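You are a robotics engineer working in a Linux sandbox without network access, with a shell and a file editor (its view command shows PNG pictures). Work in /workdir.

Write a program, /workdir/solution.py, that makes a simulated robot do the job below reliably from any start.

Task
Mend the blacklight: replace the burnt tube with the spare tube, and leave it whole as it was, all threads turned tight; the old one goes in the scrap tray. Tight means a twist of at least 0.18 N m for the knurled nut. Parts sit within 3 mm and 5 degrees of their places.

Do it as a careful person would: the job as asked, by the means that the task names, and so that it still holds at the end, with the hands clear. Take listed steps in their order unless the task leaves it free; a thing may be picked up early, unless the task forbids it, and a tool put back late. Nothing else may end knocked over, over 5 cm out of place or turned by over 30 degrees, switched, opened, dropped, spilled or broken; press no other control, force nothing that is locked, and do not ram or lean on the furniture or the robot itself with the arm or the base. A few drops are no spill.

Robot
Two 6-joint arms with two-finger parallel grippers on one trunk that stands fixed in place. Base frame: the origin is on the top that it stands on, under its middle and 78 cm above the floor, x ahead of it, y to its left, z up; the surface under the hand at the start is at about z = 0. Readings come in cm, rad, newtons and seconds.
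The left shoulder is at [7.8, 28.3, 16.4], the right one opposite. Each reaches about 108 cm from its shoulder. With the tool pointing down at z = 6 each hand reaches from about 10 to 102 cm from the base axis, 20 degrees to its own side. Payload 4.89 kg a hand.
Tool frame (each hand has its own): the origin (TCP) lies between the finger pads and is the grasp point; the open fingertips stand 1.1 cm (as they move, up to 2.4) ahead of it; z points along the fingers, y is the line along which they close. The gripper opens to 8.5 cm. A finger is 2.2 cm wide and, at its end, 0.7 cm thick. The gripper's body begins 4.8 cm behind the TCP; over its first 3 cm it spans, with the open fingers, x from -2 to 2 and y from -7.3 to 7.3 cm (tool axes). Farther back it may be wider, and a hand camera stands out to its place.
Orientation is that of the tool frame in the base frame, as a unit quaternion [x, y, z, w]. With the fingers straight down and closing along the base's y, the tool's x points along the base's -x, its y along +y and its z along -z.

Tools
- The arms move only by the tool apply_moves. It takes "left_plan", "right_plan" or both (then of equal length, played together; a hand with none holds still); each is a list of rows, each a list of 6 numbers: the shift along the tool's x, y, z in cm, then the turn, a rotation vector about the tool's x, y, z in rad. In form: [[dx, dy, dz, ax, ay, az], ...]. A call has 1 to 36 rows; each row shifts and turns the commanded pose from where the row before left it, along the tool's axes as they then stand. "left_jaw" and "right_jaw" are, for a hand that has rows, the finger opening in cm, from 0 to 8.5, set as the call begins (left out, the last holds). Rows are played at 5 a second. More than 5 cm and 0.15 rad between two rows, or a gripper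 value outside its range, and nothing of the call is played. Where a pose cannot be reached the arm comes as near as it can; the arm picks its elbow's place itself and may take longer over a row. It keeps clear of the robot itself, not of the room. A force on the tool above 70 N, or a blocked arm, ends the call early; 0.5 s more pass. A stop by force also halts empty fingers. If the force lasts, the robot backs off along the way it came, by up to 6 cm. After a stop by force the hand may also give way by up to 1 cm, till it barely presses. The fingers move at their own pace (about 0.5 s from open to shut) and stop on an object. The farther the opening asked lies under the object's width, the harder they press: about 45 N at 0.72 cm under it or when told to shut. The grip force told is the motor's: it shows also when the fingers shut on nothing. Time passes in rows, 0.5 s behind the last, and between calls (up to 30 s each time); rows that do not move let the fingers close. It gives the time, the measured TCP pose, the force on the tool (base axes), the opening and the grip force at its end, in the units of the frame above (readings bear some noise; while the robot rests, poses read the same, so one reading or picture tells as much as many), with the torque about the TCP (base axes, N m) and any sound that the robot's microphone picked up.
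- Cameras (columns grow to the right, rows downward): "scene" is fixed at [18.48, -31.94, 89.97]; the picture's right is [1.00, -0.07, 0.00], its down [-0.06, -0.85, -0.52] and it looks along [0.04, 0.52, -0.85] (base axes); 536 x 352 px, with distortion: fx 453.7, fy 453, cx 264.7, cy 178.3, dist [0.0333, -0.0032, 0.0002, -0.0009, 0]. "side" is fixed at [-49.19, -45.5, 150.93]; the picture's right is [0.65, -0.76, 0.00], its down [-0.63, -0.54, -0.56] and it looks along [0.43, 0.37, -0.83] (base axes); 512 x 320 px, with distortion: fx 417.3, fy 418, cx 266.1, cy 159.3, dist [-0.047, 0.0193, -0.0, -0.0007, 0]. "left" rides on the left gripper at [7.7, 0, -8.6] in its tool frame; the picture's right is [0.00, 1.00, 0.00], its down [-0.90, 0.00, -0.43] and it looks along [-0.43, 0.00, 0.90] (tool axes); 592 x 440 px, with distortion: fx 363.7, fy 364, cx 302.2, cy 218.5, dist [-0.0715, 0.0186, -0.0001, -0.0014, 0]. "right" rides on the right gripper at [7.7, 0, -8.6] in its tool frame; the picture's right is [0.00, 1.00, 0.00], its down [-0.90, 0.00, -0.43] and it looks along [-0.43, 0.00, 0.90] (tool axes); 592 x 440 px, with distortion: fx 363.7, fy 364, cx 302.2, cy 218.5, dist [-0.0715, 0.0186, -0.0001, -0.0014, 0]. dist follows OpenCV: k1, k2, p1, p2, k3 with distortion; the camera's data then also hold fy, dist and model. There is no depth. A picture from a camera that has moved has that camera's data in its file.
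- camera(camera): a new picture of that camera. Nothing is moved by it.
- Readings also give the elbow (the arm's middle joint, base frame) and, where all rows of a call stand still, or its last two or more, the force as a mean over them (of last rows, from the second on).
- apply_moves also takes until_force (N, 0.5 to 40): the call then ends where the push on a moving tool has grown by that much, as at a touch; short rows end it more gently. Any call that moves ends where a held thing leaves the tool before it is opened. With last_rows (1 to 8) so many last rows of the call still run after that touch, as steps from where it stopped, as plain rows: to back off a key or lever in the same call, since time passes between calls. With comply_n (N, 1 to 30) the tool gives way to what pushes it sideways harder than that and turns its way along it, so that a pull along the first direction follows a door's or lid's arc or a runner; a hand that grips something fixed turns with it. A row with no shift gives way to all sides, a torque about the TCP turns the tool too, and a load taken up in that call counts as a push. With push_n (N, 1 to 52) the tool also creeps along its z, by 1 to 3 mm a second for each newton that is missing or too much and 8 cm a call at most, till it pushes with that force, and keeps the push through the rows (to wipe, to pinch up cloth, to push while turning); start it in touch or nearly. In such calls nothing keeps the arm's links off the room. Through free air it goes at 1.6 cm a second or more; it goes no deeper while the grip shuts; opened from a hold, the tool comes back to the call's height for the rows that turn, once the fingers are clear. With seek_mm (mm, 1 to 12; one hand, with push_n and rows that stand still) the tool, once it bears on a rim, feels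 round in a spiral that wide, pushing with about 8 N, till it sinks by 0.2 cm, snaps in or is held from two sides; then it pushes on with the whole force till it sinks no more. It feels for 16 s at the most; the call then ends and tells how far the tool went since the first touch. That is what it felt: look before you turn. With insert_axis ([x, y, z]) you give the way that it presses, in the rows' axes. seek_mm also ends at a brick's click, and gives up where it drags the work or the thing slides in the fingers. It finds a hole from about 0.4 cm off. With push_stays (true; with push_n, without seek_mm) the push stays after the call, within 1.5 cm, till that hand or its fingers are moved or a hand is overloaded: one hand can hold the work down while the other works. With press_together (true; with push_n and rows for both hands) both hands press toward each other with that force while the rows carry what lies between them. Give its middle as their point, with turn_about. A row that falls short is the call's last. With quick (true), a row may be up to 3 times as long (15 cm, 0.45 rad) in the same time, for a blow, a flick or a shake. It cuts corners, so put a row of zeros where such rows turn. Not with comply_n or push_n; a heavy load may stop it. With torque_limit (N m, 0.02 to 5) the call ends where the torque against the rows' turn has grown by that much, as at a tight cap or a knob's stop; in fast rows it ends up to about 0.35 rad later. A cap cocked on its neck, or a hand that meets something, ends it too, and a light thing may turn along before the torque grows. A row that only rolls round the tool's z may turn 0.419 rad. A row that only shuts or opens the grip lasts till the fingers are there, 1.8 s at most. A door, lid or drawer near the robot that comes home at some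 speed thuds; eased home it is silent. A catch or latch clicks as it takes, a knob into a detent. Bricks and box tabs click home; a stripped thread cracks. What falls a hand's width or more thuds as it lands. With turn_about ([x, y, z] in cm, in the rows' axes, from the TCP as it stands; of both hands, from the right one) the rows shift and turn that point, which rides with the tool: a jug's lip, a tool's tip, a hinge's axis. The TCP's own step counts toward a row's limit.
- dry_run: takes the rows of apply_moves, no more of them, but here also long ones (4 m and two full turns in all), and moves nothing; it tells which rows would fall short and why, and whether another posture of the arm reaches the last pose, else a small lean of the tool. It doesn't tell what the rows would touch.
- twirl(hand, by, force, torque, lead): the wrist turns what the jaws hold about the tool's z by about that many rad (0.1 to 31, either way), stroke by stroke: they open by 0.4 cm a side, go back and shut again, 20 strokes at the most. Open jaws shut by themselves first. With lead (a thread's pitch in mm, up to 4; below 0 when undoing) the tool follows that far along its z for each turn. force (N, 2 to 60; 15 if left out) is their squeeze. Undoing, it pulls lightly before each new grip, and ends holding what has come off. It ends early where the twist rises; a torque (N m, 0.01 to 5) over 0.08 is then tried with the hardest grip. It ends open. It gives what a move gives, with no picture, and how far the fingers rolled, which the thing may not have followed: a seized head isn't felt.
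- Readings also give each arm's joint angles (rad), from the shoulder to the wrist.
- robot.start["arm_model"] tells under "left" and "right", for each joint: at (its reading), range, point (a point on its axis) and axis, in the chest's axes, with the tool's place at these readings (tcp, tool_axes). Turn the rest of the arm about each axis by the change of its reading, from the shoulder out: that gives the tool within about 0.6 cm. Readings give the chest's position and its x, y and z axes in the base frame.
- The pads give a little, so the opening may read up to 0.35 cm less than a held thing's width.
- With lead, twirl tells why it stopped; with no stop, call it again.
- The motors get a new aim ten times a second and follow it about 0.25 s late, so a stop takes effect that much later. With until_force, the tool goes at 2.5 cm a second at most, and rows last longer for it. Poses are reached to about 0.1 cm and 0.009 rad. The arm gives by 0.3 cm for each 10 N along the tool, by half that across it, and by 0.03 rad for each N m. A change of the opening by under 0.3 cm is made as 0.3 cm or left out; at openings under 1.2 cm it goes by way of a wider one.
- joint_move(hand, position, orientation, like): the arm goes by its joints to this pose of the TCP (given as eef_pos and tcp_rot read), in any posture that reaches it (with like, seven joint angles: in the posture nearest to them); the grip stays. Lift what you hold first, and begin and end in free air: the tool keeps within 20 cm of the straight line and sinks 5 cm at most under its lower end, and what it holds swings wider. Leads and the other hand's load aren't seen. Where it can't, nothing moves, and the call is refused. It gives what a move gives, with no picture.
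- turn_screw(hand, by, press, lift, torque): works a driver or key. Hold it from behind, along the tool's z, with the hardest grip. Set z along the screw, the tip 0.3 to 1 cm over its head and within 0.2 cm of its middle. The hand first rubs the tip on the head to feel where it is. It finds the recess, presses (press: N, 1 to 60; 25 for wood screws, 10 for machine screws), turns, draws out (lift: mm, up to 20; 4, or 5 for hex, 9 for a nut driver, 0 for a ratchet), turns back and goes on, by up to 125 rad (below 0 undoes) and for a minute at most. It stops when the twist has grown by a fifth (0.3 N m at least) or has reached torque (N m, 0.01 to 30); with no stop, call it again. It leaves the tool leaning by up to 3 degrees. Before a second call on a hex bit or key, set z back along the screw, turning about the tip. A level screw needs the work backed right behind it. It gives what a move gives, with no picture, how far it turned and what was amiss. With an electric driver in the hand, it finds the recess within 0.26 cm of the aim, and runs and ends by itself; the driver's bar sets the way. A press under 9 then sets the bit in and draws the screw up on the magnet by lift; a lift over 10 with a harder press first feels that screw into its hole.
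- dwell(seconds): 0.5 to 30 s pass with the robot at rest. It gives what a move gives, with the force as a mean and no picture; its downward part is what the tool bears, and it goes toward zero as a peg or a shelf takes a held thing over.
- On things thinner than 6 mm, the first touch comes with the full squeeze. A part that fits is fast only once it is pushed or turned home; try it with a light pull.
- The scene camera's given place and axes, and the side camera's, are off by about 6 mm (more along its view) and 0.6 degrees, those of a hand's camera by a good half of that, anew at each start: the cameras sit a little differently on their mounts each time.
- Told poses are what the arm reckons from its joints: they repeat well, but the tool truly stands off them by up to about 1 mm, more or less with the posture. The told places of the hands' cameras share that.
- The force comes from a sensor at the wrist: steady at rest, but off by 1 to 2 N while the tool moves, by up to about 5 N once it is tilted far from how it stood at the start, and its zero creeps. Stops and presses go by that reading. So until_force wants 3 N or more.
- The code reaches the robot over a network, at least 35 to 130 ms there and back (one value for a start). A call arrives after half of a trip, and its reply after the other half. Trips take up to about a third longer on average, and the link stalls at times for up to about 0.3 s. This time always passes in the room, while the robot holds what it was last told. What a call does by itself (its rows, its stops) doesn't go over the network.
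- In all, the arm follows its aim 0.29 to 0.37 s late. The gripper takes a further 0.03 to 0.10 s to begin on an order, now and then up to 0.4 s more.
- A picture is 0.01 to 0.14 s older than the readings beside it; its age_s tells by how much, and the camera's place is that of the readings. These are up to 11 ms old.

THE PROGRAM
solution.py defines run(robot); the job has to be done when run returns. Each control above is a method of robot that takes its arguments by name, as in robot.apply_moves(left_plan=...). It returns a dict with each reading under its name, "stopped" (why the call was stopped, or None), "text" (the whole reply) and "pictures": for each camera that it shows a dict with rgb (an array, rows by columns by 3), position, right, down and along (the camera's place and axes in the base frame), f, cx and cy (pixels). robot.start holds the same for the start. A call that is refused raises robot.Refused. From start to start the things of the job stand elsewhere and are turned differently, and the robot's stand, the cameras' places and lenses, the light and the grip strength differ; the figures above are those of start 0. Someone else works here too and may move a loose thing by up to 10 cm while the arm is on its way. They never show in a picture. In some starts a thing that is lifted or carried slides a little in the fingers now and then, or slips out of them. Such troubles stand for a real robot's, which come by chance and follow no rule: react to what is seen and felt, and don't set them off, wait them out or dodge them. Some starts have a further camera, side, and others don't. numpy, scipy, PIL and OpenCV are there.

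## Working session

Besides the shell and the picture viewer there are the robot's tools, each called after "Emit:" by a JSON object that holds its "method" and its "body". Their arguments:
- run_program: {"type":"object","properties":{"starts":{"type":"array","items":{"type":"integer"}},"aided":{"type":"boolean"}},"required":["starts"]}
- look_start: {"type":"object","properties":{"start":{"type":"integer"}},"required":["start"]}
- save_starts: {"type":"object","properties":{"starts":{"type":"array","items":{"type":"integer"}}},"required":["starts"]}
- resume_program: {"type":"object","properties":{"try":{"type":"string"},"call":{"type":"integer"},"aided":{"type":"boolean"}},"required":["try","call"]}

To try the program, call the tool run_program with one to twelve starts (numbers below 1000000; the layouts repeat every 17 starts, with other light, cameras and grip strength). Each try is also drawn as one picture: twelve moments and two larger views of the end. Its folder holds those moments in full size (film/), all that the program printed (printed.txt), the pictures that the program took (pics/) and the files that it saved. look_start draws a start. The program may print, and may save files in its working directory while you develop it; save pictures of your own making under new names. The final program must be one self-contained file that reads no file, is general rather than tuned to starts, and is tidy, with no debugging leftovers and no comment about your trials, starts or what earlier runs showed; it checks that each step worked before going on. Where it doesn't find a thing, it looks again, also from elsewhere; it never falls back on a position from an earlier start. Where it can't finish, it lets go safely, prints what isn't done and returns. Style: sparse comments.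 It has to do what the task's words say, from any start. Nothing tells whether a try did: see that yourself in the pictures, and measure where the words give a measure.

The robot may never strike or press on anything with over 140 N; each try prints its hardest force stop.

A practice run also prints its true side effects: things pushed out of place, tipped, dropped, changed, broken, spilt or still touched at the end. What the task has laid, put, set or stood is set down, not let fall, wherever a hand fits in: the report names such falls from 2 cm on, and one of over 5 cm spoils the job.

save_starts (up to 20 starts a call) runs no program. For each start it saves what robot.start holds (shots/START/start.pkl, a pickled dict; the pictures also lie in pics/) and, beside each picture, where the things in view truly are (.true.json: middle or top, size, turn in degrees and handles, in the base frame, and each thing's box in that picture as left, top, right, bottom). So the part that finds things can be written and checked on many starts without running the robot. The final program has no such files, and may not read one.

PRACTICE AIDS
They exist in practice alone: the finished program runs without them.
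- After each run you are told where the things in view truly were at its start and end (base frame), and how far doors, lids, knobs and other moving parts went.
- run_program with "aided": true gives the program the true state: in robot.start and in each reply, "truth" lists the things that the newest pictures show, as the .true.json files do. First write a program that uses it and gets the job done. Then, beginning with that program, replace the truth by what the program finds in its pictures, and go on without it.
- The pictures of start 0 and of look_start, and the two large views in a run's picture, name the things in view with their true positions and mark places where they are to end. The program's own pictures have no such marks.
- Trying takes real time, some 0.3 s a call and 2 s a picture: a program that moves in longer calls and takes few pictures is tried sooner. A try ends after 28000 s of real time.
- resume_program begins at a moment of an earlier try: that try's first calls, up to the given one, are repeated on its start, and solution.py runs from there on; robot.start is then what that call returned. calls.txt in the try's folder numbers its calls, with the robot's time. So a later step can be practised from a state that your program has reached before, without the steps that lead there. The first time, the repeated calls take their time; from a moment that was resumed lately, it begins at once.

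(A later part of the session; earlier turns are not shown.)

```bash
cd /workdir; cat src/g_job.py
```

```text
# ---------------------------------------------------------------- the job

THREAD_LEAD, NUT_FREE, NUT_HELD, NUT_FIRM = 0.1 / (2 * PI), 3.5, NUT.width - SQUEEZE, 1.8
TIGHT = (0.32, 0.3, 0.27, 0.25, 0.23)  # N m, asked of each new grip; the fingers slip at about this


class Job(Worker):
    def __init__(self, robot):
        super().__init__(robot)
        bench = self.bench
        self.nut_grips = {}
        self.steps = [("look the work over", self.survey)]
        self.steps += [("take a nut off", self.nut_off, nut) for nut in bench.nuts]
        self.steps += [(f"take the {plate.name} off", self.plate_off, plate) for plate in bench.plates[::-1]]
        self.steps += [("put the burnt tube in the scrap tray", self.scrap), ("fit the spare tube", self.tube_in)]
        self.steps += [(f"put the {plate.name} back", self.plate_on, plate) for plate in bench.plates]
        self.steps += [("screw a nut on tight", self.nut_on, nut) for nut in bench.nuts[::-1]]
        self.steps += [("check the result", self.inspect)]

    def run(self):
        """Does each step till it has worked."""
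        while self.steps:
            _, step, *parts = self.steps[0]
            log("STEP", None, None, None, self.steps[0][0])  # DEV
            for _ in range(10):
                try:
                    if step(*parts):
                        break
                except Again:
                    continue
            else:
                raise Trouble("it did not work after several tries")
            self.steps.pop(0)

    def give_up(self):
        """Sets down what is held and takes the hand away."""
        hand = self.hand
        try:
            if hand.load:
                hand.touch(at_height(hand.aim, 1.5))
                self.let_go(hand.releases()[-1])
        except Again:
            pass
        hand.grip(min(OPEN, hand.opening + 0.8))
        hand.go(at_height(hand.aim, max(30, hand.aim[2, 3])))

    def on_lamp(self, x, y):
        return carry(self.bench.lamp.pose, [x, y, 0])

    def nut_place(self, nut):
        return self.on_lamp(14.5 * np.sign(self.bench.seats[nut][0, 3]), 7.5)

    def survey(self):
        bench, hand = self.bench, self.right
        if bench.lamp.pose is None:
            self.left.park()
            hand.come_to(down(25, 0, 42, 0))
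        self.find(bench.lamp)
        shape, views = bench.lamp_as_built(True), []
        for x, y, z, yaw in ((0, 0, 24, 0.5), (0, 0, 14, 0.5), (4, 0, 22, 0), (0, 1, 14, -0.5), (0, 4, 24, -0.5),
                             (-4, 0, 22, 1.03)):
            if self.travel(bench.lamp.pose @ down(x, y, z, yaw * PI), OPEN):
                views.append(hand.look())
        if len(views) < 4:
            return False
        mount, pose, worst = calibrate(views, shape, bench.lamp.pose, hand.mount)
        log("calibrated", None, None, None, worst, mount[:3, 3], rotvec(mount[:3, :3]))  # DEV
        if worst < 0.5:
            return False
        hand.mount = mount
        bench.place_lamp(pose)
        view = self.look_over()
        for x, y, yaw in ((33, 20, 0), (32, -38, -PI / 2)):
            if self.travel(down(x, y, 40, yaw)):
                bench.overviews.append(hand.look())
        for part in (bench.tray, bench.spare):
            if not bench.search(view, part):
                self.find(part)
        return True

    def holding(self, part):
        if self.hand.load is not part:
            self.take(part)
        if part.shape in (TIPPED_NUT, UPTURNED_NUT):
            self.turn_up()
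            raise Again

    def turn_up(self):
        """Sets the held nut down nearly a quarter turn nearer to upright; it topples the rest of the way."""
        level = (down(0, 0, 0, 0) @ self.hand.hold)[:3, :3]
        pitch = np.clip(np.arctan2(level[0, 2], level[2, 2]) + PI / 2 - 0.27, 0, 0.85)
        log("TURN UP", None, self.hand.load, None, NUTS.index(self.hand.load.shape), pitch)  # DEV
        pitched = frame(axes=turn([0, -pitch, 0]) @ level)
        turns = [(flat(0, 0, 0.6, yaw) @ pitched, 0.0) for yaw in np.arange(8) * PI / 4]
        end = -np.sign(self.bench.lamp.pose[1, 3] - 2)
        self.lay_aside(self.on_lamp(-17 * end, 5), [0], self.is_handy, turns)

    def holding_well(self, part):
        """Takes the part; True if it then sits in the right hand as it must for fitting."""
        self.holding(part)
        if self.hand is self.right and is_plain(part.shape, self.hand.hold):
            return True
        self.lay_handy()
        return False

    def is_handy(self, spot):
        """Whether the right hand could grip the load plainly if it lay there."""
        part = self.hand.load
        grip = down(best_along(part.shape), 0, fingertip(part.shape.width) + 0.25 - part.shape.height / 2, 0)
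        tools = [spot @ twin @ grip for twin, lean in twins(part.shape) if not lean]
        return (all(norm(spot[:2, 3] - hand.base[:2]) > 21 for hand in (self.right, self.left))
                and all(apart(spot, pose) > 1.2 for pose in part.awkward)
                and any(self.reaches(self.right, tool) and self.has_room(part, tool, openings(part.shape)[-1] + 0.3)
                        for tool in tools))

    def lay_handy(self):
        """Sets the load down beside the lamp; a plate goes on the pile of the others."""
        bench, part = self.bench, self.hand.load
        log("LAY HANDY", None, part)  # DEV
        near, yaws = self.on_lamp(0, 9.6), yaw_of(bench.lamp.pose) + np.array([0, 2, 1, 3]) * PI / 4
        if part not in bench.plates:
            return self.lay_aside((near + part.pose[:3, 3]) / 2, yaws, self.is_handy)
        piles = [below.pose @ frame(UP * (below.shape.top + part.shape.top))
                 for below in bench.tops_of_piles(part) if tilt_of(below.pose) < 0.02]
        return self.lay_aside(near, yaws, self.is_handy, piles=piles)

    def rolled(self, spot, roll):
        """The right hand's pose over a spot with its wrist rolled so far."""
        hand = self.right
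        return hand.around_base(*hand.polar(down(*spot, 0))[:3], roll)

    def roll_to(self, roll, jaw, threaded=True, **options):
        hand = self.right
        angle = roll - hand.polar(hand.aim)[3]
        return hand.stroke(angle, angle * THREAD_LEAD * threaded, jaw, **options)

    def pull_test(self):
        """True if the nut in the fingers is fast on its stud; if it is not, it ends a little above it."""
        hand = self.right
        start = hand.aim
        fast = hand.touch(shifted(start, UP * 0.7), 3, 0.2)
        if fast:
            hand.go(start, settle=0)
        return fast

    def nut_off(self, nut):
        bench, hand = self.bench, self.right
        if nut in bench.mounted:
            self.look_over()
            depth = fingertip(NUT.width) - 0.55
            if not self.travel(self.rolled(nut.pose[:3, 3] + UP * 7, ROLL_MAX), NUT_FREE):
                raise Trouble("a nut is out of reach")
            if not bench.track(hand.look(), nut):
                return False
            tool = self.rolled(nut.pose[:3, 3] + UP * depth, ROLL_MAX)
            hand.go(at_height(tool, hand.aim[2, 3]), shifted(tool, UP * 2.5))
            if hand.touch(tool, 5, 0.5) and apart(hand.aim, tool) > 0.3:
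                return False
            for stroke in range(16):
                self.roll_to(-ROLL_MAX, NUT_HELD if stroke else NUT_FIRM)
                if not hand.pressing:
                    bench.mounted.remove(nut)
                    nut.lost = True
                    return False
                if stroke >= 3 and not self.pull_test():
                    break
                self.roll_to(ROLL_MAX, NUT_FREE, False)
            else:
                raise Trouble("a nut does not come off")
            bench.mounted.remove(nut)
            self.nut_grips[nut] = tool[:3, 3]
            hand.load, hand.hold = nut, inverse(down(0, 0, depth, 0))
            self.lift()
        self.holding(nut)

        def off_the_way(spot):
            return abs(carry(inverse(bench.lamp.pose), spot[:3, 3])[0]) > PLATE_END + 3.2

        return self.lay_aside(self.nut_place(nut), [0], off_the_way)

    def plate_off(self, plate):
        bench = self.bench
        if plate in bench.mounted:
            view = self.look_over()
            for below in bench.tops_of_piles(plate):
                if not bench.track(view, below):
                    self.find(below)
        self.holding(plate)
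        return self.lay_handy()

    def scrap(self):
        tube, tray = self.bench.burnt, self.bench.tray
        if not self.hand.load:
            self.find(tray)
        self.holding(tube)
        for x, y in ((0, 0), (-1.2, 1.2), (1.2, 1.2), (-1.2, -1.2), (1.2, -1.2)):
            laid = self.lay(tray, frame([x, y, TRAY_FLOOR - TRAY.top + 0.8]))
            if laid is not None:
                return not self.hand.load and self.is_scrapped()
        raise Trouble("the scrap tray is out of reach")

    def is_scrapped(self):
        bench, tube = self.bench, self.bench.burnt
        if not bench.track(self.find(bench.tray), tube):
            self.find(tube)
        ends = carry(inverse(bench.tray.pose) @ tube.pose, [[-6.8, 0, 0], [6.8, 0, 0]])
        return bool(np.all(abs(ends[:, :2]) < TRAY.size[:2] / 2) and np.all(ends[:, 2] < 0.7))

    def offer(self, part, seat, gap, turns=None):
        """Takes the part and lines it up over its seat on the lamp; gives the opening for letting go."""
        bench = self.bench
        if bench.lamp.lost:
            self.find(bench.lamp)
        if not self.holding_well(part):
            return None
        plan = self.plan_placing(bench.lamp.pose @ seat, turns and turns())
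        if plan:
            twin, _, opening, ways = plan
            if self.hand.go(*ways) and self.line_up(bench.lamp, seat @ twin, gap, 0.06):
                return opening
            if bench.lamp.lost:
                return None
        self.hand.go(self.hand.raised(self.hand.aim, 9.7))
        self.lay_handy()
        return None

    def is_seated(self, part, view):
        """Whether the picture shows the part at its seat on the lamp."""
        bench = self.bench
        if not bench.track(view, bench.lamp):
            return False
        seat = bench.seat(part)
        spread = [0.15, 0.15, 0.3, 0, 0, 0] if part.shape is NUT else [0.2, 0.2, 0.3, 0.01, 0.02, 0.02]
        match = locate(view, part.shape, seat, spread)
        log("seated?", match, part, inverse(seat) @ match.pose)  # DEV
        ends = corners(box(part.shape.size[0] / 2, 0, 0))
        return match.good and bool(np.all(abs(carry(match.pose, ends) - carry(seat, ends)) < [0.35, 0.35, 0.4]))

    def confirm(self, part):
        """After letting go: looks whether the part sits at its place, if need be from another side."""
        bench, hand = self.bench, self.right
        part.pose = bench.seat(part)
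        bench.mounted.add(part)
        for yaw in (None, 0.5 * PI, -0.5 * PI):
            if yaw is not None and not self.travel(bench.lamp.pose @ down(0, 0, 20, yaw), OPEN):
                continue
            if self.is_seated(part, hand.look()):
                return True
        bench.mounted.remove(part)
        part.lost = True
        return False

    def tube_in(self):
        bench, hand, tube = self.bench, self.right, self.bench.spare
        opening = self.offer(tube, bench.seats[tube], 2.3, lambda: [t for t in twins(SPARE) if not t[1]])
        if not opening:
            return False
        rest = hand.force[2]
        hand.touch(shifted(hand.aim, UP * (TUBE_Z - 0.3 - tube.pose[2, 3])))
        while not hand.heard("snap") and hand.force[2] - rest < 28 and tube.pose[2, 3] > TUBE_Z - 1.6:
            hand.go(shifted(hand.aim, -UP * 0.12), settle=2)
        log("snapped", None, tube, None, hand.heard("snap"), tube.pose[2, 3])  # DEV
        if not hand.heard("snap") and len(tube.mistaken) < 3:
            tube.mistaken.append(tube.pose)
            hand.go(hand.raised(hand.aim, 8.7), step=1.5)
            return False
        self.let_go(opening)
        return self.confirm(tube)

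    def plate_on(self, plate):
        bench, hand = self.bench, self.right
        seat = bench.seats[plate]
        aside = np.append(RANDOM.normal(size=2) * 0.06, 0) * bool(plate.mistaken)
        opening = self.offer(plate, shifted(seat, aside), STUD_TOP + 0.7 + plate.shape.top - seat[2, 3])
        if not opening:
            return False
        for z, force in ((STUD_TOP + plate.shape.top - 0.8, 4), (seat[2, 3] - 0.4, 6)):
            hand.touch(shifted(hand.aim, UP * (z - plate.pose[2, 3])), force, 0.3)
            seen = hand.measure_hold(hand.look())
            if not seen or tilt_of(plate.pose) > 0.035 or plate.pose[2, 3] > max(z, seat[2, 3]) + 0.4:
                log("CAUGHT", None, plate)  # DEV
                plate.mistaken.append(plate.pose)
                hand.go(hand.raised(hand.aim, 8.7), step=1.5)
                return False
        self.let_go(opening)
        return self.confirm(plate)

    def nut_on(self, nut):
        bench, hand = self.bench, self.right
        aside = np.append(RANDOM.normal(size=2) * 0.07, 0) * bool(nut.mistaken)
        entry = at_height(shifted(bench.seats[nut], aside), STUD_TOP + NUT.top)

        def wound_back():
            tool = self.rolled(carry(bench.lamp.pose, entry[:3, 3]) + UP * 2, -ROLL_MAX)
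            return [(flat(0, 0, 0, yaw_of(tool) - yaw_of(bench.lamp.pose)), 0.0)]

        if not self.offer(nut, entry, 0.7, wound_back):
            return False
        hand.touch(shifted(hand.aim, -UP * 1.5), 3, 0.3)
        hand.go(shifted(hand.aim, -UP * 0.06))
        self.roll_to(ROLL_MAX, None, torque_limit=0.15)
        if not self.pull_test():
            log("NOT ENGAGED", None, nut)  # DEV
            nut.mistaken.append(nut.pose)
            return False
        hand.load = None
        bench.mounted.add(nut)
        # Gripping the nut draws the lamp along, so it is gripped just where it was undone.
        offset = self.nut_grips.get(nut, hand.aim[:3, 3]) + UP * 0.5 - hand.aim[:3, 3]
        if norm(offset[:2]) < 0.4:
            hand.grip(NUT_FREE)
            hand.go(shifted(hand.aim, offset * [1, 1, nut in self.nut_grips]), settle=0)
        for _ in range(12):
            self.roll_to(-ROLL_MAX, NUT_FREE, False)
            if not self.roll_to(ROLL_MAX, NUT_HELD, torque_limit=0.12):
                break
        tight = self.tighten()
        hand.grip(NUT_FREE)
        hand.go(shifted(hand.aim, UP * 6), step=2.5)
        if not (tight and self.confirm(nut)):
            raise Trouble("a nut does not go down tight")
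        return True

    def tighten(self):
        hand = self.right
        for wanted in TIGHT:
            self.roll_to(min(hand.polar(hand.aim)[3] - 0.1, 0.8), NUT_FREE, False)
            rest = hand.reading("torque")[2]
            hand.grip(NUT_FIRM)
            for _ in range(24):
                hand.play([hand.aim @ frame(axes=turn(UP * 0.05))] * 2)
                twist = hand.reading("torque")[2] - rest
                log("twist", None, None, None, twist)  # DEV
                if twist > wanted:
                    print(f"A nut is tightened to {twist:.2f} N m.")
                    return True
        return False

    def inspect(self):
        """A last look at the lamp and the tray, which also takes the hand clear."""
        self.find(self.bench.lamp)
        if self.is_scrapped():
            return True
        self.scrap()
        return False


def run(robot):
    job = Job(robot)
    log_start(robot, job)  # DEV
    try:
        job.run()
    except (Trouble, robot.Refused) as trouble:
        log("TROUBLE", None, None, None, trouble)  # DEV
        job.give_up()
        print(f"Stopped, because {trouble}. Not done: " + "; ".join(step[0] for step in job.steps) + ".")
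    else:
        print("The blacklight is mended and the burnt tube lies in the scrap tray.")
```

```bash
cd /workdir; cat src/e_bench.py
```

```text
# ---------------------------------------------------------------- what stands on the table

PARTITION_X, PARTITION_TOP = 47.5, 28.0


class Part:
    """A thing and where it was last seen; lost if it is known not to be there any more.

    mistaken are poses that came to nothing; awkward are those at which it could not be gripped plainly.
    """

    def __init__(self, shape, pose=None):
        self.shape, self.name, self.pose = shape, shape.name, pose
        self.lost = pose is None
        self.mistaken, self.awkward = [], []


def filled(solid, spacing):
    ticks = map(np.linspace, *solid, np.ceil((solid[1] - solid[0]) / spacing).astype(int) + 1)
    return np.stack(np.meshgrid(*ticks), -1).reshape(-1, 3)


def tool_points(opening):
    """Points of the fingers, the gripper's body, its camera and the wrist, in the tool frame."""
    tip, gap = fingertip(opening), opening / 2
    points = [filled(box(2.0, 6.5 + 0.17 * gap, (-8.5, -6.2)), 1.5), filled(box((5, 10), 2.5, (-10, -7)), 1.5),
              filled(box(4.0, 4.0, (-20, -8.5)), 4.0)]
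    for side in (-1, 1):
        points.append(filled(box(1.1, sorted([side * gap, side * (gap + 0.7)]), (tip - 3.9, tip)), [1.1, 0.35, 1]))
        points.append(filled(box(0.9, sorted([side * gap, side * (gap + 1.4)]), (tip - 4.5, tip - 0.6)), [2, 0.35, 1]))
        points.append(filled(box(1.7, sorted([side * gap, side * (gap + 3.1)]), (-4.8, tip - 4.3)), 1.2))
        points.append(filled(box(1.7, [side * (4.8 + 0.6 * gap)] * 2, (-5.5, -4.5)), 1.2))
    return np.vstack(points)


def tilt_of(pose):
    return float(np.arccos(np.clip(pose[2, 2], -1, 1)))


def apart(a, b):
    return norm(a[:3, 3] - b[:3, 3])


def angle_between(a, b):
    return norm(rotvec(a[:3, :3].T @ b[:3, :3]))


def covered(points, parts, margin):
    return np.any([np.all(abs(carry(inverse(part.pose), points)[..., :2]) < part.shape.size[:2] / 2 + margin, -1)
                   for part in parts], 0)


def guises(shape, pose):
    """The ways in which a thing that is about here may lie; a nut may also rest on its collar and its rim."""
    if shape not in NUTS:
        return [(shape, pose)]
    bottom = flat(*pose[:2, 3], pose[2, 3] - shape.height / 2, yaw_of(pose))
    ways = [(guise, bottom @ flat(0, 0, guise.height / 2, yaw)) for guise in NUTS for yaw in guise.yaws]
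    return ways + [(guise, way @ frame(axes=turn([0, -0.75, 0]))) for guise, way in ways if guise is TIPPED_NUT]


def best_of(matches, share=0.73):
    """The best match. An upturned nut has all the edges of an upright one, and its collar's rim shows only in part."""
    best = max(matches, key=lambda match: match.score)
    upturned = [match for match in matches if best.shape is NUT and match.shape is UPTURNED_NUT
                and apart(match.pose, best.pose) < 1 and match.edges > share * best.edges]
    return max(upturned, key=lambda match: match.edges, default=best)


def likely(match):
    """Where a thing is expected, clear edges make up for glare on its colours."""
    return match.good or match.edges > 0.7 and match.colour > 0.4 and match.shown > 0.12


def looks_right(view, match):
    """The burnt tube is blackened near its ends, and the spare is not."""
    if match.shape not in (*TUBES, DISTANT_SPARE):
        return True
    shades = []
    for xs in (np.linspace(4.3, 5.1, 5), np.linspace(1, 3, 5)):
        pixels = draw(view, match.pose, np.outer([*xs, *-xs], ray(0)))
        shades.append(view.pick(view.rgb.mean(2), pixels)[view.pick(view.clear, pixels) > 0])
    return all(map(len, shades)) and (np.median(shades[0]) < 0.7 * np.median(shades[1])) == (match.shape is BURNT)


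class Bench:
    """What is known of the things on the table. seats are their places in the lamp's frame."""

    def __init__(self, arm_bases):
        self.lamp, self.tray, self.leaflet = Part(lamp_shape()), Part(TRAY), Part(LEAFLET)
        self.burnt, self.spare = Part(BURNT), Part(SPARE)
        self.plates, self.nuts = [Part(shape) for shape in PLATES], [Part(NUT), Part(NUT)]
        self.parts = [self.lamp, self.tray, self.leaflet, self.burnt, self.spare, *self.plates, *self.nuts]
        self.seats = {self.burnt: frame(UP * TUBE_Z), self.spare: frame(UP * TUBE_Z)}
        z = HOUSING_TOP
        for plate in self.plates:
            self.seats[plate] = frame(UP * (z + plate.shape.top))
            z += plate.shape.height
        for nut, end in zip(self.nuts, (1, -1)):
            self.seats[nut] = frame([end * STUD_X, 0, z + NUT.top])
        self.mounted = {self.burnt, *self.plates, *self.nuts}
        self.pillars = [(base[:2], 11.5) for base in arm_bases] + [(np.zeros(2), 5.5)]
        self.overviews, self.vacated = [], []

    def seat(self, part):
        return self.lamp.pose @ self.seats[part]

    def others(self, part):
        return [other for other in self.parts if other is not part and not other.lost]

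    def tops_of_piles(self, part):
        """The loose plates but this one that have no other on them, the nearest to the lamp first."""
        loose = [plate for plate in self.plates if plate in self.others(part) and plate not in self.mounted]
        tops = [plate for plate in loose
                if not any(other.pose[2, 3] > plate.pose[2, 3] + 0.3 and covered(plate.pose[:3, 3], [other], 2.5)
                           for other in loose)]
        return sorted(tops, key=lambda plate: apart(plate.pose, self.lamp.pose))

    def lamp_as_built(self, loose_edges=False):
        plates = [plate.shape for plate in self.plates if plate in self.mounted]
        ends = [np.sign(self.seats[nut][0, 3]) for nut in self.nuts if nut in self.mounted]
        return lamp_shape(plates, ends, loose_edges)

    def place_lamp(self, pose):
        self.lamp.pose, self.lamp.lost = pose, False
        for part in self.mounted:
            part.pose, part.lost = self.seat(part), False

    def clearance(self, points, part=None):
        """The least distance of these points from the table, its partition and all known things but this part."""
        least = min(points[:, 2].min(), np.maximum(PARTITION_X - points[:, 0], points[:, 2] - PARTITION_TOP).min())
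        for other in self.others(part):
            local = carry(inverse(other.pose), points[points[:, 2] < other.pose[2, 3] + other.shape.height + 4])
            for low, high in other.shape.bulk if len(local) else ():
                least = min(least, np.linalg.norm(np.maximum(np.maximum(low - local, local - high), 0), axis=1).min())
        return least

    def shows(self, part, points, eye):
        """Whether no other known thing hides these points of the part from the eye."""
        sights = [(other.shape.bulk, carry(inverse(other.pose), [eye, *points])) for other in self.others(part)]
        return all(in_sight(bulk, local[1:], local[0]).all() for bulk, local in sights)

    def clear_of_robot(self, points):
        """The robot's bases widen above the table, and the arm does not mind what it holds."""
        points = points[points[:, 2] > 2.5]
        return all(np.all(np.linalg.norm(points[:, :2] - axis, axis=1) > radius) for axis, radius in self.pillars)

    def sunk(self, part, pose):
        """How deep the part would stick in what is under it; below 0 if it would float."""
        points = carry(pose, filled(box(*(part.shape.size[:2] / 2 - 0.35), [-part.shape.height / 2] * 2), 0.35))
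        ground = np.zeros(len(points))
        for other in self.others(part):
            local = carry(inverse(other.pose), points)[:, :2]
            for low, high in other.shape.bulk:
                if norm((high - low)[:2]) > 1:
                    over = np.all((local > low[:2]) & (local < high[:2]), axis=1)
                    ground[over] = np.maximum(ground[over], other.pose[2, 3] + high[2])
        return (ground - points[:, 2]).max()

    def survey(self, view):
        """Takes in a picture of the table from high up."""
        self.overviews, self.vacated = self.overviews + [view], []
        leaflet, match = self.leaflet, None
        if not leaflet.lost:
            match = locate(view, LEAFLET, leaflet.pose, [0.4, 0.4, 0, 0, 0, 0.015])
        if not (match and match.good):
            match = max((locate(view, LEAFLET, self.lamp.pose @ frame([x, 25.5, 0]), [2.5, 1.6, 0, 0, 0, 0.08], 3000)
                         for x in range(-12, 13, 4)), key=lambda fit: fit.score)
        log("leaflet", match, leaflet)  # DEV
        if match.good and match.score > 0.29:
            leaflet.pose, leaflet.lost = match.pose, False

    def bare(self, points):
        """Where nothing unknown stands: the table last showed bare there, or did before a known thing covered it."""
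        now = ever = False
        for view in self.overviews:
            pixels = view.project(points * [1, 1, 0])
            now = np.where(view.pick(view.clear, pixels), view.pick(view.colours["bare"], pixels) > 0.5, now)
            ever = ever | now
        return now | ever & covered(points, self.others(None) + self.vacated, 2.0)

    def free_spots(self, part, near, yaws, spacing, cell=0.4):
        """Level poses on bare table with room for the fingers, the nearest first."""
        xs, ys = np.arange(1, PARTITION_X - 7, cell), np.arange(-60, 56, cell)
        grid = np.stack(np.meshgrid(xs, ys, [0], indexing="ij"), -1)[:, :, 0]
        shape, spots = part.shape, []
        free = self.bare(grid) & ~covered(grid, self.others(part), 0.3)
        for axis, radius in self.pillars:
            free &= np.linalg.norm(grid[..., :2] - axis, axis=2) > radius + 0.5
        ticks = np.arange(-32, 33) * cell
        for rank, yaw in enumerate(yaws):
            along, across, _ = abs(np.stack(np.meshgrid(ticks, ticks, [0], indexing="ij"), -1)[:, :, 0]
                                   @ turn(UP * yaw)).transpose(2, 0, 1)
            footprint = (along < shape.size[0] / 2 + 0.6) & (across < shape.width / 2 + 0.6)
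            footprint |= (along < min(4.5, shape.size[0] / 2 + 1.8)) & (across < shape.width / 2 + 1.6)
            room = cv2.erode(np.uint8(free), np.uint8(footprint), borderValue=0)
            spots += [(norm(spot[:2] - near[:2]) + 1.5 * rank, *spot[:2], yaw) for spot in grid[room > 0]]
        chosen = []
        for _, x, y, yaw in sorted(spots):
            pose = flat(x, y, shape.height / 2, yaw)
            if all(apart(pose, other) > spacing for other in chosen):
                chosen.append(pose)
                yield pose

    def levels(self, part, spot, margin=0.5):
        """The heights of what the part may lie on near this spot."""
        tops = {0.0}
        for other in self.others(part):
            local = carry(inverse(other.pose), spot)
            if np.all(abs(local[:2]) < other.shape.size[:2] / 2 + margin) and tilt_of(other.pose) < 0.02:
                if other is self.lamp:
                    tops |= {BASE_TOP, HOUSING_TOP}
                elif other is self.tray:
                    tops |= {TRAY_FLOOR, TRAY.height}
                elif other in self.plates:
                    tops.add(round(other.pose[2, 3] + other.shape.top, 2))
        return sorted(tops)

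    def fit(self, view, part, shape, pose):
        """The part's pose near this one: lying flat on something if that explains the picture."""
        if shape is TRAY:
            return locate(view, shape, pose, [0.6, 0.6, 0, 0, 0, 0.07])
        turns = [0.05 * (shape in PLATES), 0.04, 0.07] if shape not in NUTS else [0, 0, 0.3 * (shape is TIPPED_NUT)]
        free = locate(view, shape, pose, [0.6, 0.6, 0.4, *turns])
        fits = [free]
        for z in np.add(self.levels(part, free.pose[:3, 3]), shape.height / 2):
            if abs(z - free.pose[2, 3]) < 0.8 and tilt_of(free.pose) < 0.15:
                level = flat(*free.pose[:2, 3], z, yaw_of(free.pose))
                match = locate(view, shape, level, [0.3, 0.3, 0, 0, 0, 0.2 * turns[2]], 600)
                fits.append(match._replace(score=match.score + 0.06))
        if fits[1:] and free.pose[2, 3] < shape.height / 2:
            del fits[0]
        return max(fits, key=lambda match: match.score)

    def track(self, view, part, anyhow=False):
        """Follows a thing that should be where it was, or lie anyhow there; False if it is not."""
        if part is self.lamp or part in self.mounted:
            spread = np.array([0.25, 0.25, 0, 0, 0, 0.01])
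            for shape in (self.lamp_as_built(), FOOT):
                stayed, match = settle(view, shape, self.lamp.pose, spread), locate(view, shape, self.lamp.pose, spread)
                match = stayed if stayed.good and stayed.edges > match.edges - 0.1 else match
                if match.good:
                    break
            log("lamp", match, self.lamp)  # DEV
            if match.good:
                self.place_lamp(match.pose)
            self.lamp.lost = not match.good
            return match.good
        ways = guises(part.shape, part.pose) if anyhow or part.shape is NUT else [(part.shape, part.pose)]
        match = best_of([self.fit(view, part, *way) for way in ways])
        log("track", match, part)  # DEV
        part.lost = not (likely(match) and looks_right(view, match))
        if not part.lost:
            part.shape, part.pose = match.shape, match.pose
        return not part.lost

    def refresh(self, view, mover):
        """Follows the loose things that a fallen or dragged part may have pushed; a pile moves as one."""
        view.hide(mover.pose, mover.shape.bulk)
        near = [part for part in self.others(mover) if part not in self.mounted and apart(part.pose, mover.pose) < 22]
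        for part in (self.tray, self.burnt, self.spare):
            if part in near and apart(part.pose, mover.pose) < 14 and not self.track(view, part):
                self.search(view, part)
                part.lost = False
        loose = [part for part in (*self.plates, *self.nuts) if part in near]
        while loose:
            top = max(loose, key=lambda part: part.pose[2, 3])
            pile = [part for part in loose if norm(part.pose[:2, 3] - top.pose[:2, 3]) < 1]
            match = locate(view, top.shape, top.pose, [1.2, 1.2, 0, 0, 0, 0.1 * (top in self.plates)], 2500)
            log("refresh", match, top)  # DEV
            change = match.pose @ inverse(top.pose) if match.good and match.shown > 0.3 else np.eye(4)
            for part in pile:
                part.pose = change @ part.pose
                loose.remove(part)

    def credit(self, view, part, match):
        """How far a match found by searching is to be believed; not at all below 0.3."""
        pose, eye = match.pose, view.camera[:3, 3]
        sight = np.array([eye, 2 * pose[:3, 3] - eye])
        for other in self.others(part):
            if other is self.leaflet or other.name == part.name:
                start, end = carry(inverse(other.pose), sight)
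                if not in_sight(other.shape.bulk, end[None], start)[0]:
                    return 0.0
        if not (match.good and match.shown > 0.7 and pose[0, 3] > -3 and looks_right(view, match)):
            return 0.0
        score = match.score - 0.1 * sum(apart(pose, other) < 1.5 for other in part.mistaken)
        if match.shape in NUTS:
            score -= 0.15 * np.clip(self.sunk(part, pose) - 0.6, 0, 1.5)
        if match.shape not in PLATES:
            return score * (part in (self.lamp, self.tray) or self.shows(part, [pose[:3, 3] + UP * 0.8], eye))
        eye = eye_in(view, pose)
        return (score - 0.15 * min(abs(self.sunk(part, pose)), 1.5)) * (eye[2] > 0.25 * norm(eye))

    def candidates(self, view, part):
        """Fits of the part wherever the picture suggests it."""
        eye = view.camera[:3, 3]
        centre, reach = (eye + 0.7 * eye[2] * view.camera[:3, 2]) * [1, 1, 0], min(0.85 * eye[2], 40)
        if part is self.lamp:
            return [locate(view, shape, pose, [0.6, 0.6, 0, 0, 0, 0.04]) for shape in (self.lamp_as_built(True), FOOT)
                    for pose in scan(view, shape, 0, centre, reach, 3)]
        fits, fallen = [], part.pose is not None and part is not self.tray
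        for top in self.levels(part, part.pose[:3, 3], 3) if fallen else [0.0]:
            if part is self.spare:
                fits += [locate(view, DISTANT_SPARE, pose, [0.5, 0.5, 0.1, 0, 0.03, 0.05], 500)
                         for pose in scan(view, DISTANT_SPARE, top + SPARE.height / 2, centre, reach, 8)]
            shape = NUT if part in self.nuts else part.shape
            if fallen or part is not self.spare:
                poses = scan(view, shape, top + shape.height / 2, centre, reach)
                fits += [self.fit(view, part, *guise) for pose in poses for guise in guises(shape, pose)]
        if fallen and part not in self.nuts:
            fits += [self.fit(view, part, part.shape, pose) for pose in self.landings(view, part)]
        return fits

    def search(self, view, part):
        """Looks for the part in the whole picture."""
        fits = [fit._replace(score=self.credit(view, part, fit)) for fit in self.candidates(view, part)]
        fits = [fit for fit in fits if fit.score > 0.3]
        if not fits:
            log("search failed", None, part)  # DEV
            return False
        best = best_of(fits)
        log("search", best, part)  # DEV
        heading = ray(-PI / 2) if part.pose is None else part.pose[:3, 0]
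        pose = best.pose @ flat(0, 0, 0, PI * (best.pose[:3, 0] @ heading < 0))
        if part is self.lamp:
            self.place_lamp(pose)
        elif part in self.nuts:
            part.shape, part.pose, part.lost = best.shape, best.pose, False
        else:
            part.pose, part.lost = pose, False
        return True

    def landings(self, view, part):
        """Poses in which a plate or a tube that fell may lean on something, or a plate stand on its edge."""
        (x, y, height), yaw = part.pose[:3, 3], yaw_of(part.pose)
        if part in self.plates:
            leans = [(z, [roll, 0, 0]) for z, roll in product((1.5, 3, 5.5, 7.5), (-1.4, -0.8, -0.25, 0.25, 0.8, 1.4))]
        else:
            leans = [(z, [0, pitch, 0]) for z, pitch in product((1.5, 3.0, 4.5), (-0.18, -0.06, 0.06, 0.18))]
        spread = [1.5, 1.8, 1.0, 0.2 * (part in self.plates), 0.12, 0.1]
        guesses = [(flat(x, y, z, yaw) @ frame(axes=turn(lean)), spread) for z, lean in leans if z < height + 1]
        for top, across in product(self.levels(part, [x, y, 0], 3), (-4, -2, 0, 2, 4) if part in self.plates else ()):
            pose = flat(x, y, top + part.shape.width / 2, yaw) @ frame([0, across, 0])
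            facing = turn([-np.sign(eye_in(view, pose)[1]) * PI / 2, 0, 0])
            guesses.append((pose @ frame(axes=facing), [1.5, 0.3, 1.2, 0.1, 0.1, 0.02]))
        fits = [locate(view, part.shape, *guess, 2500) for guess in guesses]
        return [fit.pose for fit in sorted(fits, key=lambda fit: -self.credit(view, part, fit._replace(good=True)))[:4]]
```

```bash
cd /workdir; cat src/a_motion.py
```

```text
"""Replaces the blacklight's burnt tube: nuts and plates off, tubes swapped, plates and nuts on, nuts tight.

Things are found by fitting their shapes to the hand cameras' pictures. Lengths are in cm; poses are 4x4 matrices.
"""
from collections import namedtuple
from itertools import chain, islice, product

import cv2
import numpy as np
from scipy.ndimage import map_coordinates, maximum_filter
from scipy.spatial import cKDTree
from scipy.spatial.transform import Rotation

PI = np.pi
UP = np.array([0.0, 0.0, 1.0])


class Trouble(Exception):
    """A step of the job could not be done."""


# ---------------------------------------------------------------- geometry

def wrap(angle):
    return (angle + PI) % (2 * PI) - PI


def turn(vector):
    return Rotation.from_rotvec(vector).as_matrix()


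def rotvec(matrix):
    return Rotation.from_matrix(matrix).as_rotvec()


def norm(vector):
    return float(np.linalg.norm(vector))


def ray(yaw):
    return np.array([np.cos(yaw), np.sin(yaw), 0.0])


def frame(position=(0, 0, 0), axes=np.eye(3)):
    pose = np.eye(4)
    pose[:3, :3], pose[:3, 3] = axes, position
    return pose


def flat(x, y, z, yaw):
    return frame([x, y, z], turn([0, 0, yaw]))


def down(x, y, z, yaw):
    """Tool pose with the fingers down and the camera on the side that yaw points to."""
    return frame([x, y, z], turn([0, 0, yaw]) @ np.diag([1.0, -1.0, -1.0]))


def yaw_of(pose):
    return float(np.arctan2(pose[1, 0], pose[0, 0]))


def shifted(pose, shift):
    return frame(pose[:3, 3] + shift, pose[:3, :3])


def at_height(pose, z):
    return shifted(pose, UP * (z - pose[2, 3]))


def carry(pose, points):
    return np.asarray(points, float) @ pose[:3, :3].T + pose[:3, 3]


def inverse(pose):
    return np.linalg.inv(pose)


def fingertip(opening):
    """How far the fingertips stand ahead of the TCP."""
    return float(np.sqrt(5.7 ** 2 - (opening / 2 - 0.5) ** 2) - 3.22)


# ---------------------------------------------------------------- arms

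ROW_CM, ROW_RAD, ROLL_RAD, ROLL_MAX = 4.8, 0.145, 0.416, 2.9
UPPER_ARM, FOREARM, WRIST_LINK, TOOL_LENGTH, SIDE_OFFSET = 42.5, 39.2, 10.0, 24.2, 13.4
POSE_NOISE = np.diag(np.repeat([0.03, 0.004], 3) ** 2)


def row_between(a, b):
    step = inverse(a) @ b
    return [float(v) for v in (*step[:3, 3], *rotvec(step[:3, :3]))]


class Arm:
    """Moves one arm through poses of the base frame; aim is the pose last commanded."""

    def __init__(self, robot, name):
        self.robot, self.name = robot, name
        self.side = 1 if name == "right" else -1
        axis = robot.start["arm_model"][name]["point"][0]
        self.base = np.add(robot.start["chest position"], axis)
        self.reply = robot.start
        self.aim, self.doubt = self.pose, POSE_NOISE

    def reading(self, key):
        return self.reply[f"{self.name}_{key}"]

    @property
    def pose(self):
        return frame(self.reading("eef_pos"), Rotation.from_quat(self.reading("tcp_rot")).as_matrix())

    @property
    def opening(self):
        return self.reading("opening")

    @property
    def force(self):
        return np.array(self.reply.get(f"{self.name}_mean force", self.reading("contact_force")))

    def heard(self, sound):
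        return any(line.startswith("heard") and sound in line for line in self.reply["text"].split("\n"))

    def wrist(self, pose):
        """For a tool pose: the arm's heading, the wrist's link, and the joint before it as seen from the shoulder."""
        wrist = pose[:3, 3] - TOOL_LENGTH * pose[:3, 2] - self.base
        radius = max(np.hypot(wrist[0], wrist[1]), SIDE_OFFSET)
        heading = np.arctan2(wrist[1], wrist[0]) - self.side * np.arcsin(SIDE_OFFSET / radius)
        link = np.cross(pose[:3, 2], ray(heading + PI / 2))
        link /= norm(link)
        return heading, link, wrist - WRIST_LINK * link

    def posture(self, pose):
        """For a tool pose: base joint, wrist roll, the span from shoulder to wrist, and its level part."""
        heading, link, inner = self.wrist(pose)
        roll = np.arctan2(-pose[:3, 0] @ np.cross(pose[:3, 2], link), -pose[:3, 0] @ link)
        ahead = inner @ ray(heading)
        return self.side * wrap(heading), self.side * roll, np.hypot(ahead, inner[2]), ahead

    def wrist_points(self, pose):
        """Points round the wrist's three joints."""
        heading, link, inner = self.wrist(pose)
        joints = inner + [WRIST_LINK * link, 0 * link, -self.side * SIDE_OFFSET * ray(heading + PI / 2)]
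        return (self.base + joints[:, None] + 7 * np.vstack([np.eye(3), -np.eye(3)])).reshape(-1, 3)

    def within_reach(self, pose):
        _, roll, span, ahead = self.posture(pose)
        return abs(roll) < ROLL_MAX + 0.06 and 16.5 < span < UPPER_ARM + FOREARM - 2.5 and ahead > 5

    def line(self, a, b, step):
        """Poses from a to b, turning the way round that the wrist allows."""
        (base_a, roll_a, *_), (base_b, roll_b, *_) = self.posture(a), self.posture(b)
        swing = wrap(yaw_of(b) - yaw_of(a))
        needed = self.side * (wrap(base_b - base_a) - (roll_b - roll_a))
        swing += 2 * PI * round((needed - swing) / (2 * PI))
        lean = rotvec((turn(UP * swing) @ a[:3, :3]).T @ b[:3, :3])
        shift = b[:3, 3] - a[:3, 3]
        count = int(max(1, np.ceil(norm(shift) / step), np.ceil(norm(lean) / ROW_RAD)))
        poses = []
        if abs(swing) + norm(lean) > count * ROW_RAD:
            if a[2, 2] < -0.9999 and norm(lean) < 0.02:
                rest = swing - np.sign(swing) * count * (ROW_RAD - norm(lean) / count)
                rolls = int(np.ceil(abs(rest) / ROLL_RAD))
                poses = [a @ frame(axes=turn(-UP * rest * i / rolls)) for i in range(1, rolls + 1)]
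                a, swing = poses[-1], swing - rest
                lean = rotvec((turn(UP * swing) @ a[:3, :3]).T @ b[:3, :3])
            else:
                count = int(np.ceil((abs(swing) + norm(lean)) / ROW_RAD))
        for t in np.arange(1, count + 1) / count:
            poses.append(frame(a[:3, 3] + t * shift, turn(UP * swing * t) @ a[:3, :3] @ turn(lean * t)))
        return poses

    def path(self, waypoints, step=ROW_CM):
        poses = [self.aim]
        for goal in waypoints:
            poses += self.line(poses[-1], goal, step)
        return poses[1:]

    def play(self, poses, jaw=None, **options):
        """Plays the poses as rows; False if the call ended before the last one."""
        for first in range(0, len(poses), 36):
            part = [self.aim] + poses[first:first + 36]
            rows = [np.round(row_between(a, b), 6).tolist() for a, b in zip(part, part[1:])]
            call = {f"{self.name}_plan": rows, **options}
            if jaw is not None:
                call[f"{self.name}_jaw"] = float(np.clip(jaw, 0, 8.5))
            self.reply = self.robot.apply_moves(**call)
            self.aim, pose = part[-1], self.pose
            miss = row_between(self.aim, pose)
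            if self.reply["stopped"] or "out of reach" in self.reply["text"] or norm(miss[:3]) > 0.8:
                self.aim, self.doubt = self.nearest_on(part, pose), 9 * POSE_NOISE
                return False
            self.correct_aim(inverse(part[-1]) @ part[0], miss)
        return True

    def correct_aim(self, back, miss):
        """A Kalman filter for the commanded pose, which the robot does not tell. back undoes the last move."""
        axes = back[:3, :3]
        carried = np.block([[axes, np.cross(back[:3, 3], axes.T).T], [0 * axes, axes]])
        self.doubt = carried @ self.doubt @ carried.T + 0.01 * POSE_NOISE
        if norm(self.force) < 2.5:
            gain = self.doubt @ np.linalg.inv(self.doubt + POSE_NOISE)
            change, self.doubt = gain @ miss, self.doubt - gain @ self.doubt
            self.aim = self.aim @ frame(change[:3], turn(change[3:]))

    @staticmethod
    def nearest_on(poses, pose):
        """Where the commanded pose lies after a call that ended early."""
        weight = np.array([1, 1, 1, 5, 5, 5])
        best, gap = pose, 0.35
        for a, b in zip(poses, poses[1:]):
            row, got = np.array(row_between(a, b)), np.array(row_between(a, pose))
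            t = np.clip((row * weight) @ (got * weight) / max(norm(row * weight) ** 2, 1e-9), 0, 1)
            if norm((got - t * row) * weight) < gap:
                best, gap = a @ frame(t * row[:3], turn(t * row[3:])), norm((got - t * row) * weight)
        return best

    def go(self, *waypoints, jaw=None, step=ROW_CM, settle=1, **options):
        return self.play(self.path(waypoints, step) + [waypoints[-1]] * settle, jaw, **options)

    def touch(self, goal, force=4.0, step=0.4):
        """A slow move that ends at a touch; True if it touched."""
        return not self.play(self.path([goal], step), until_force=force)

    def grip(self, opening):
        self.play([self.aim], opening)

    def can_go(self, *waypoints):
        if not all(self.within_reach(pose) for pose in waypoints):
            return False
        poses = [self.aim] + self.path(waypoints)
        keep = np.unique(np.linspace(0, len(poses) - 1, min(len(poses), 37)).round().astype(int))
        rows = [row_between(poses[i], poses[j]) for i, j in zip(keep, keep[1:])]
        verdict = self.robot.dry_run(**{f"{self.name}_plan": rows})["text"]
        log_dry(self, waypoints, len(rows), verdict)  # DEV
        return "fall short" not in verdict

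    def around_base(self, base, reach, z, roll):
        heading = self.side * base
        x, y, _ = self.base + reach * ray(heading) + SIDE_OFFSET * ray(heading + self.side * PI / 2)
        return down(x, y, z, PI + heading - self.side * roll)

    def polar(self, pose):
        base, roll, _, ahead = self.posture(pose)
        return np.array([base, ahead + WRIST_LINK, pose[2, 3], roll])

    def swing(self, *goals):
        """Moves with the fingers down along arcs round the arm's own base."""
        start, poses = self.polar(self.aim), [self.aim]
        for goal in goals:
            count = 1 + int(norm(np.subtract(goal, start) * [8, 0.25, 0.25, 3]))
            for t in np.arange(1, count + 1) / count:
                poses += self.line(poses[-1], self.around_base(*(start + t * (goal - start))), ROW_CM)
            start = np.array(goal, float)
        return self.play(poses[1:])

    def park(self):
        """Folds the arm high up with its shoulder turned away from the work."""
        if self.aim[2, 3] < 36:
            self.go(at_height(self.aim, 36), settle=0)
        base, _, _, roll = self.polar(self.aim)
        self.swing(np.array([base, 22, 60, roll]), np.array([2.36, 22, 60, np.clip(roll + 2.36 - base, -2, 2.5)]))

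    def come_to(self, pose):
        """From far or from the parking place to a pose high over the work."""
        if self.aim[2, 3] < 36:
            self.go(at_height(self.aim, 36), settle=0)
        now, goal = self.polar(self.aim), self.polar(pose)
        if now[0] > 2:
            self.swing(np.array([goal[0], 22, 60, goal[3]]), goal)
        return self.go(pose)

    def stroke(self, angle, advance=0.0, jaw=None, rate=ROLL_RAD, **options):
        """Rolls about the tool's z, after the fingers have reached jaw."""
        count = int(np.ceil(abs(angle) / rate))
        poses = [self.aim @ frame(UP * advance * t, turn(UP * angle * t)) for t in np.arange(count + 1) / count]
        return self.play(poses if jaw is not None else poses[1:], jaw, **options)
```

```bash
cd /workdir; cat t59.py; cat rs.py; cat build.py; tail -20 runs/033_start1/calls.txt | cut -c1-200; ls runs/033_start1/pics | head -30; cat runs/033_start1/printed.txt
```

```text
from t30 import *
Arm.can_go.__globals__["log_dry"]=lambda *a:None
w=Job(FakeRobot()); b=w.bench; w.use=lambda h: setattr(w,'hand',h); R=np.radians
b.place_lamp(flat(13.1,4.85,0,-PI/2))
for p,P in ((b.leaflet,flat(39.2,-4.9,0,R(-96))),(b.tray,flat(20,-24,1.3,-PI/2)),(b.spare,flat(24.8,26.2,1.2,R(-41))),(b.nuts[0],flat(21.4,-9.6,.8,0)),(b.nuts[1],flat(5.14,30.85,1.3,R(-135)))):
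    p.pose,p.lost=P,False; b.mounted.discard(p)
p=b.nuts[1]; p.shape=TIPPED_NUT; h=w.right; h.aim=down(14,30,26,0)
top = carry(p.pose, corners(box(*0.35 * p.shape.size[:2], [p.shape.height / 2] * 2)))
for g in odd_grips(p.pose):
    if g.tool[1,2]>.4 and g.opening>2.5:
        hover=g.tool@frame(-UP*7)
        print(g.tool[:3,3].round(1),g.tool[:3,2].round(2),g.tool[:3,0].round(2),h.within_reach(g.tool),np.round(h.posture(g.tool),1),round(b.clearance(h.wrist_points(g.tool)),1),w.has_room(p,g.tool,g.opening),b.shows(p,top,carry(hover,CAMERA)),w.route(hover,g.tool) is not None)
import sys,pickle,subprocess
def build(run,lamp,parts,steps):
    subprocess.run(['python3','build.py','dev'])
    m=[e for e in pickle.load(open(f'runs/{run}/meta.pkl','rb')) if e['hand']=='right'][-1]['mount']
    open('solution.py','a').write(f'RESUME = {dict(mount=m.round(6).tolist(),lamp=lamp,parts=parts,steps=steps)!r}\nrun = _resume\n')
import sys,re
dev='dev' in sys.argv
files=['a_motion','b_view','c_shapes','d_match','e_bench','f_hands','g_job']+(['h_dev'] if dev else [])
s=''.join(open(f'/workdir/src/{f}.py').read().rstrip('\n')+'\n' for f in files)
if dev: s+='\nFUZZ, FUZZ_SEED = %s, %d\n'%next(((dict(zip(('plate','nut','tube'),map(float,a[5:].split(',')[:3]))),int(a.split(',')[3])) for a in sys.argv if a.startswith('fuzz=')),(None,0))
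if dev: s+='STOP = %d\n'%next((int(a[5:]) for a in sys.argv if a.startswith('stop=')),0)
if not dev: s=''.join(l for l in s.splitlines(True) if not l.rstrip().endswith('# DEV'))
compile(s,'solution.py','exec')
open('/workdir/solution.py','w').write(s); print(len(s.splitlines()),'lines')
290 290.3 s dry_run
291 290.3 s dry_run
292 290.4 s dry_run
293 290.5 s dry_run
294 290.6 s dry_run
295 290.6 s dry_run
296 290.7 s dry_run
297 290.8 s dry_run
298 290.9 s dry_run
299 290.9 s dry_run
300 299.2 s apply_moves
301 300.4 s apply_moves
302 300.5 s camera
303 302.0 s apply_moves
304 304.2 s apply_moves
305 305.7 s apply_moves
306 306.8 s apply_moves
307 308.8 s apply_moves
308 310.1 s apply_moves
309 310.1 s camera
127_right.json
127_right.png
130_right.json
130_right.png
334_right.json
334_right.png
342_right.json
342_right.png
stopped there is no room to set the knurled nut down
```

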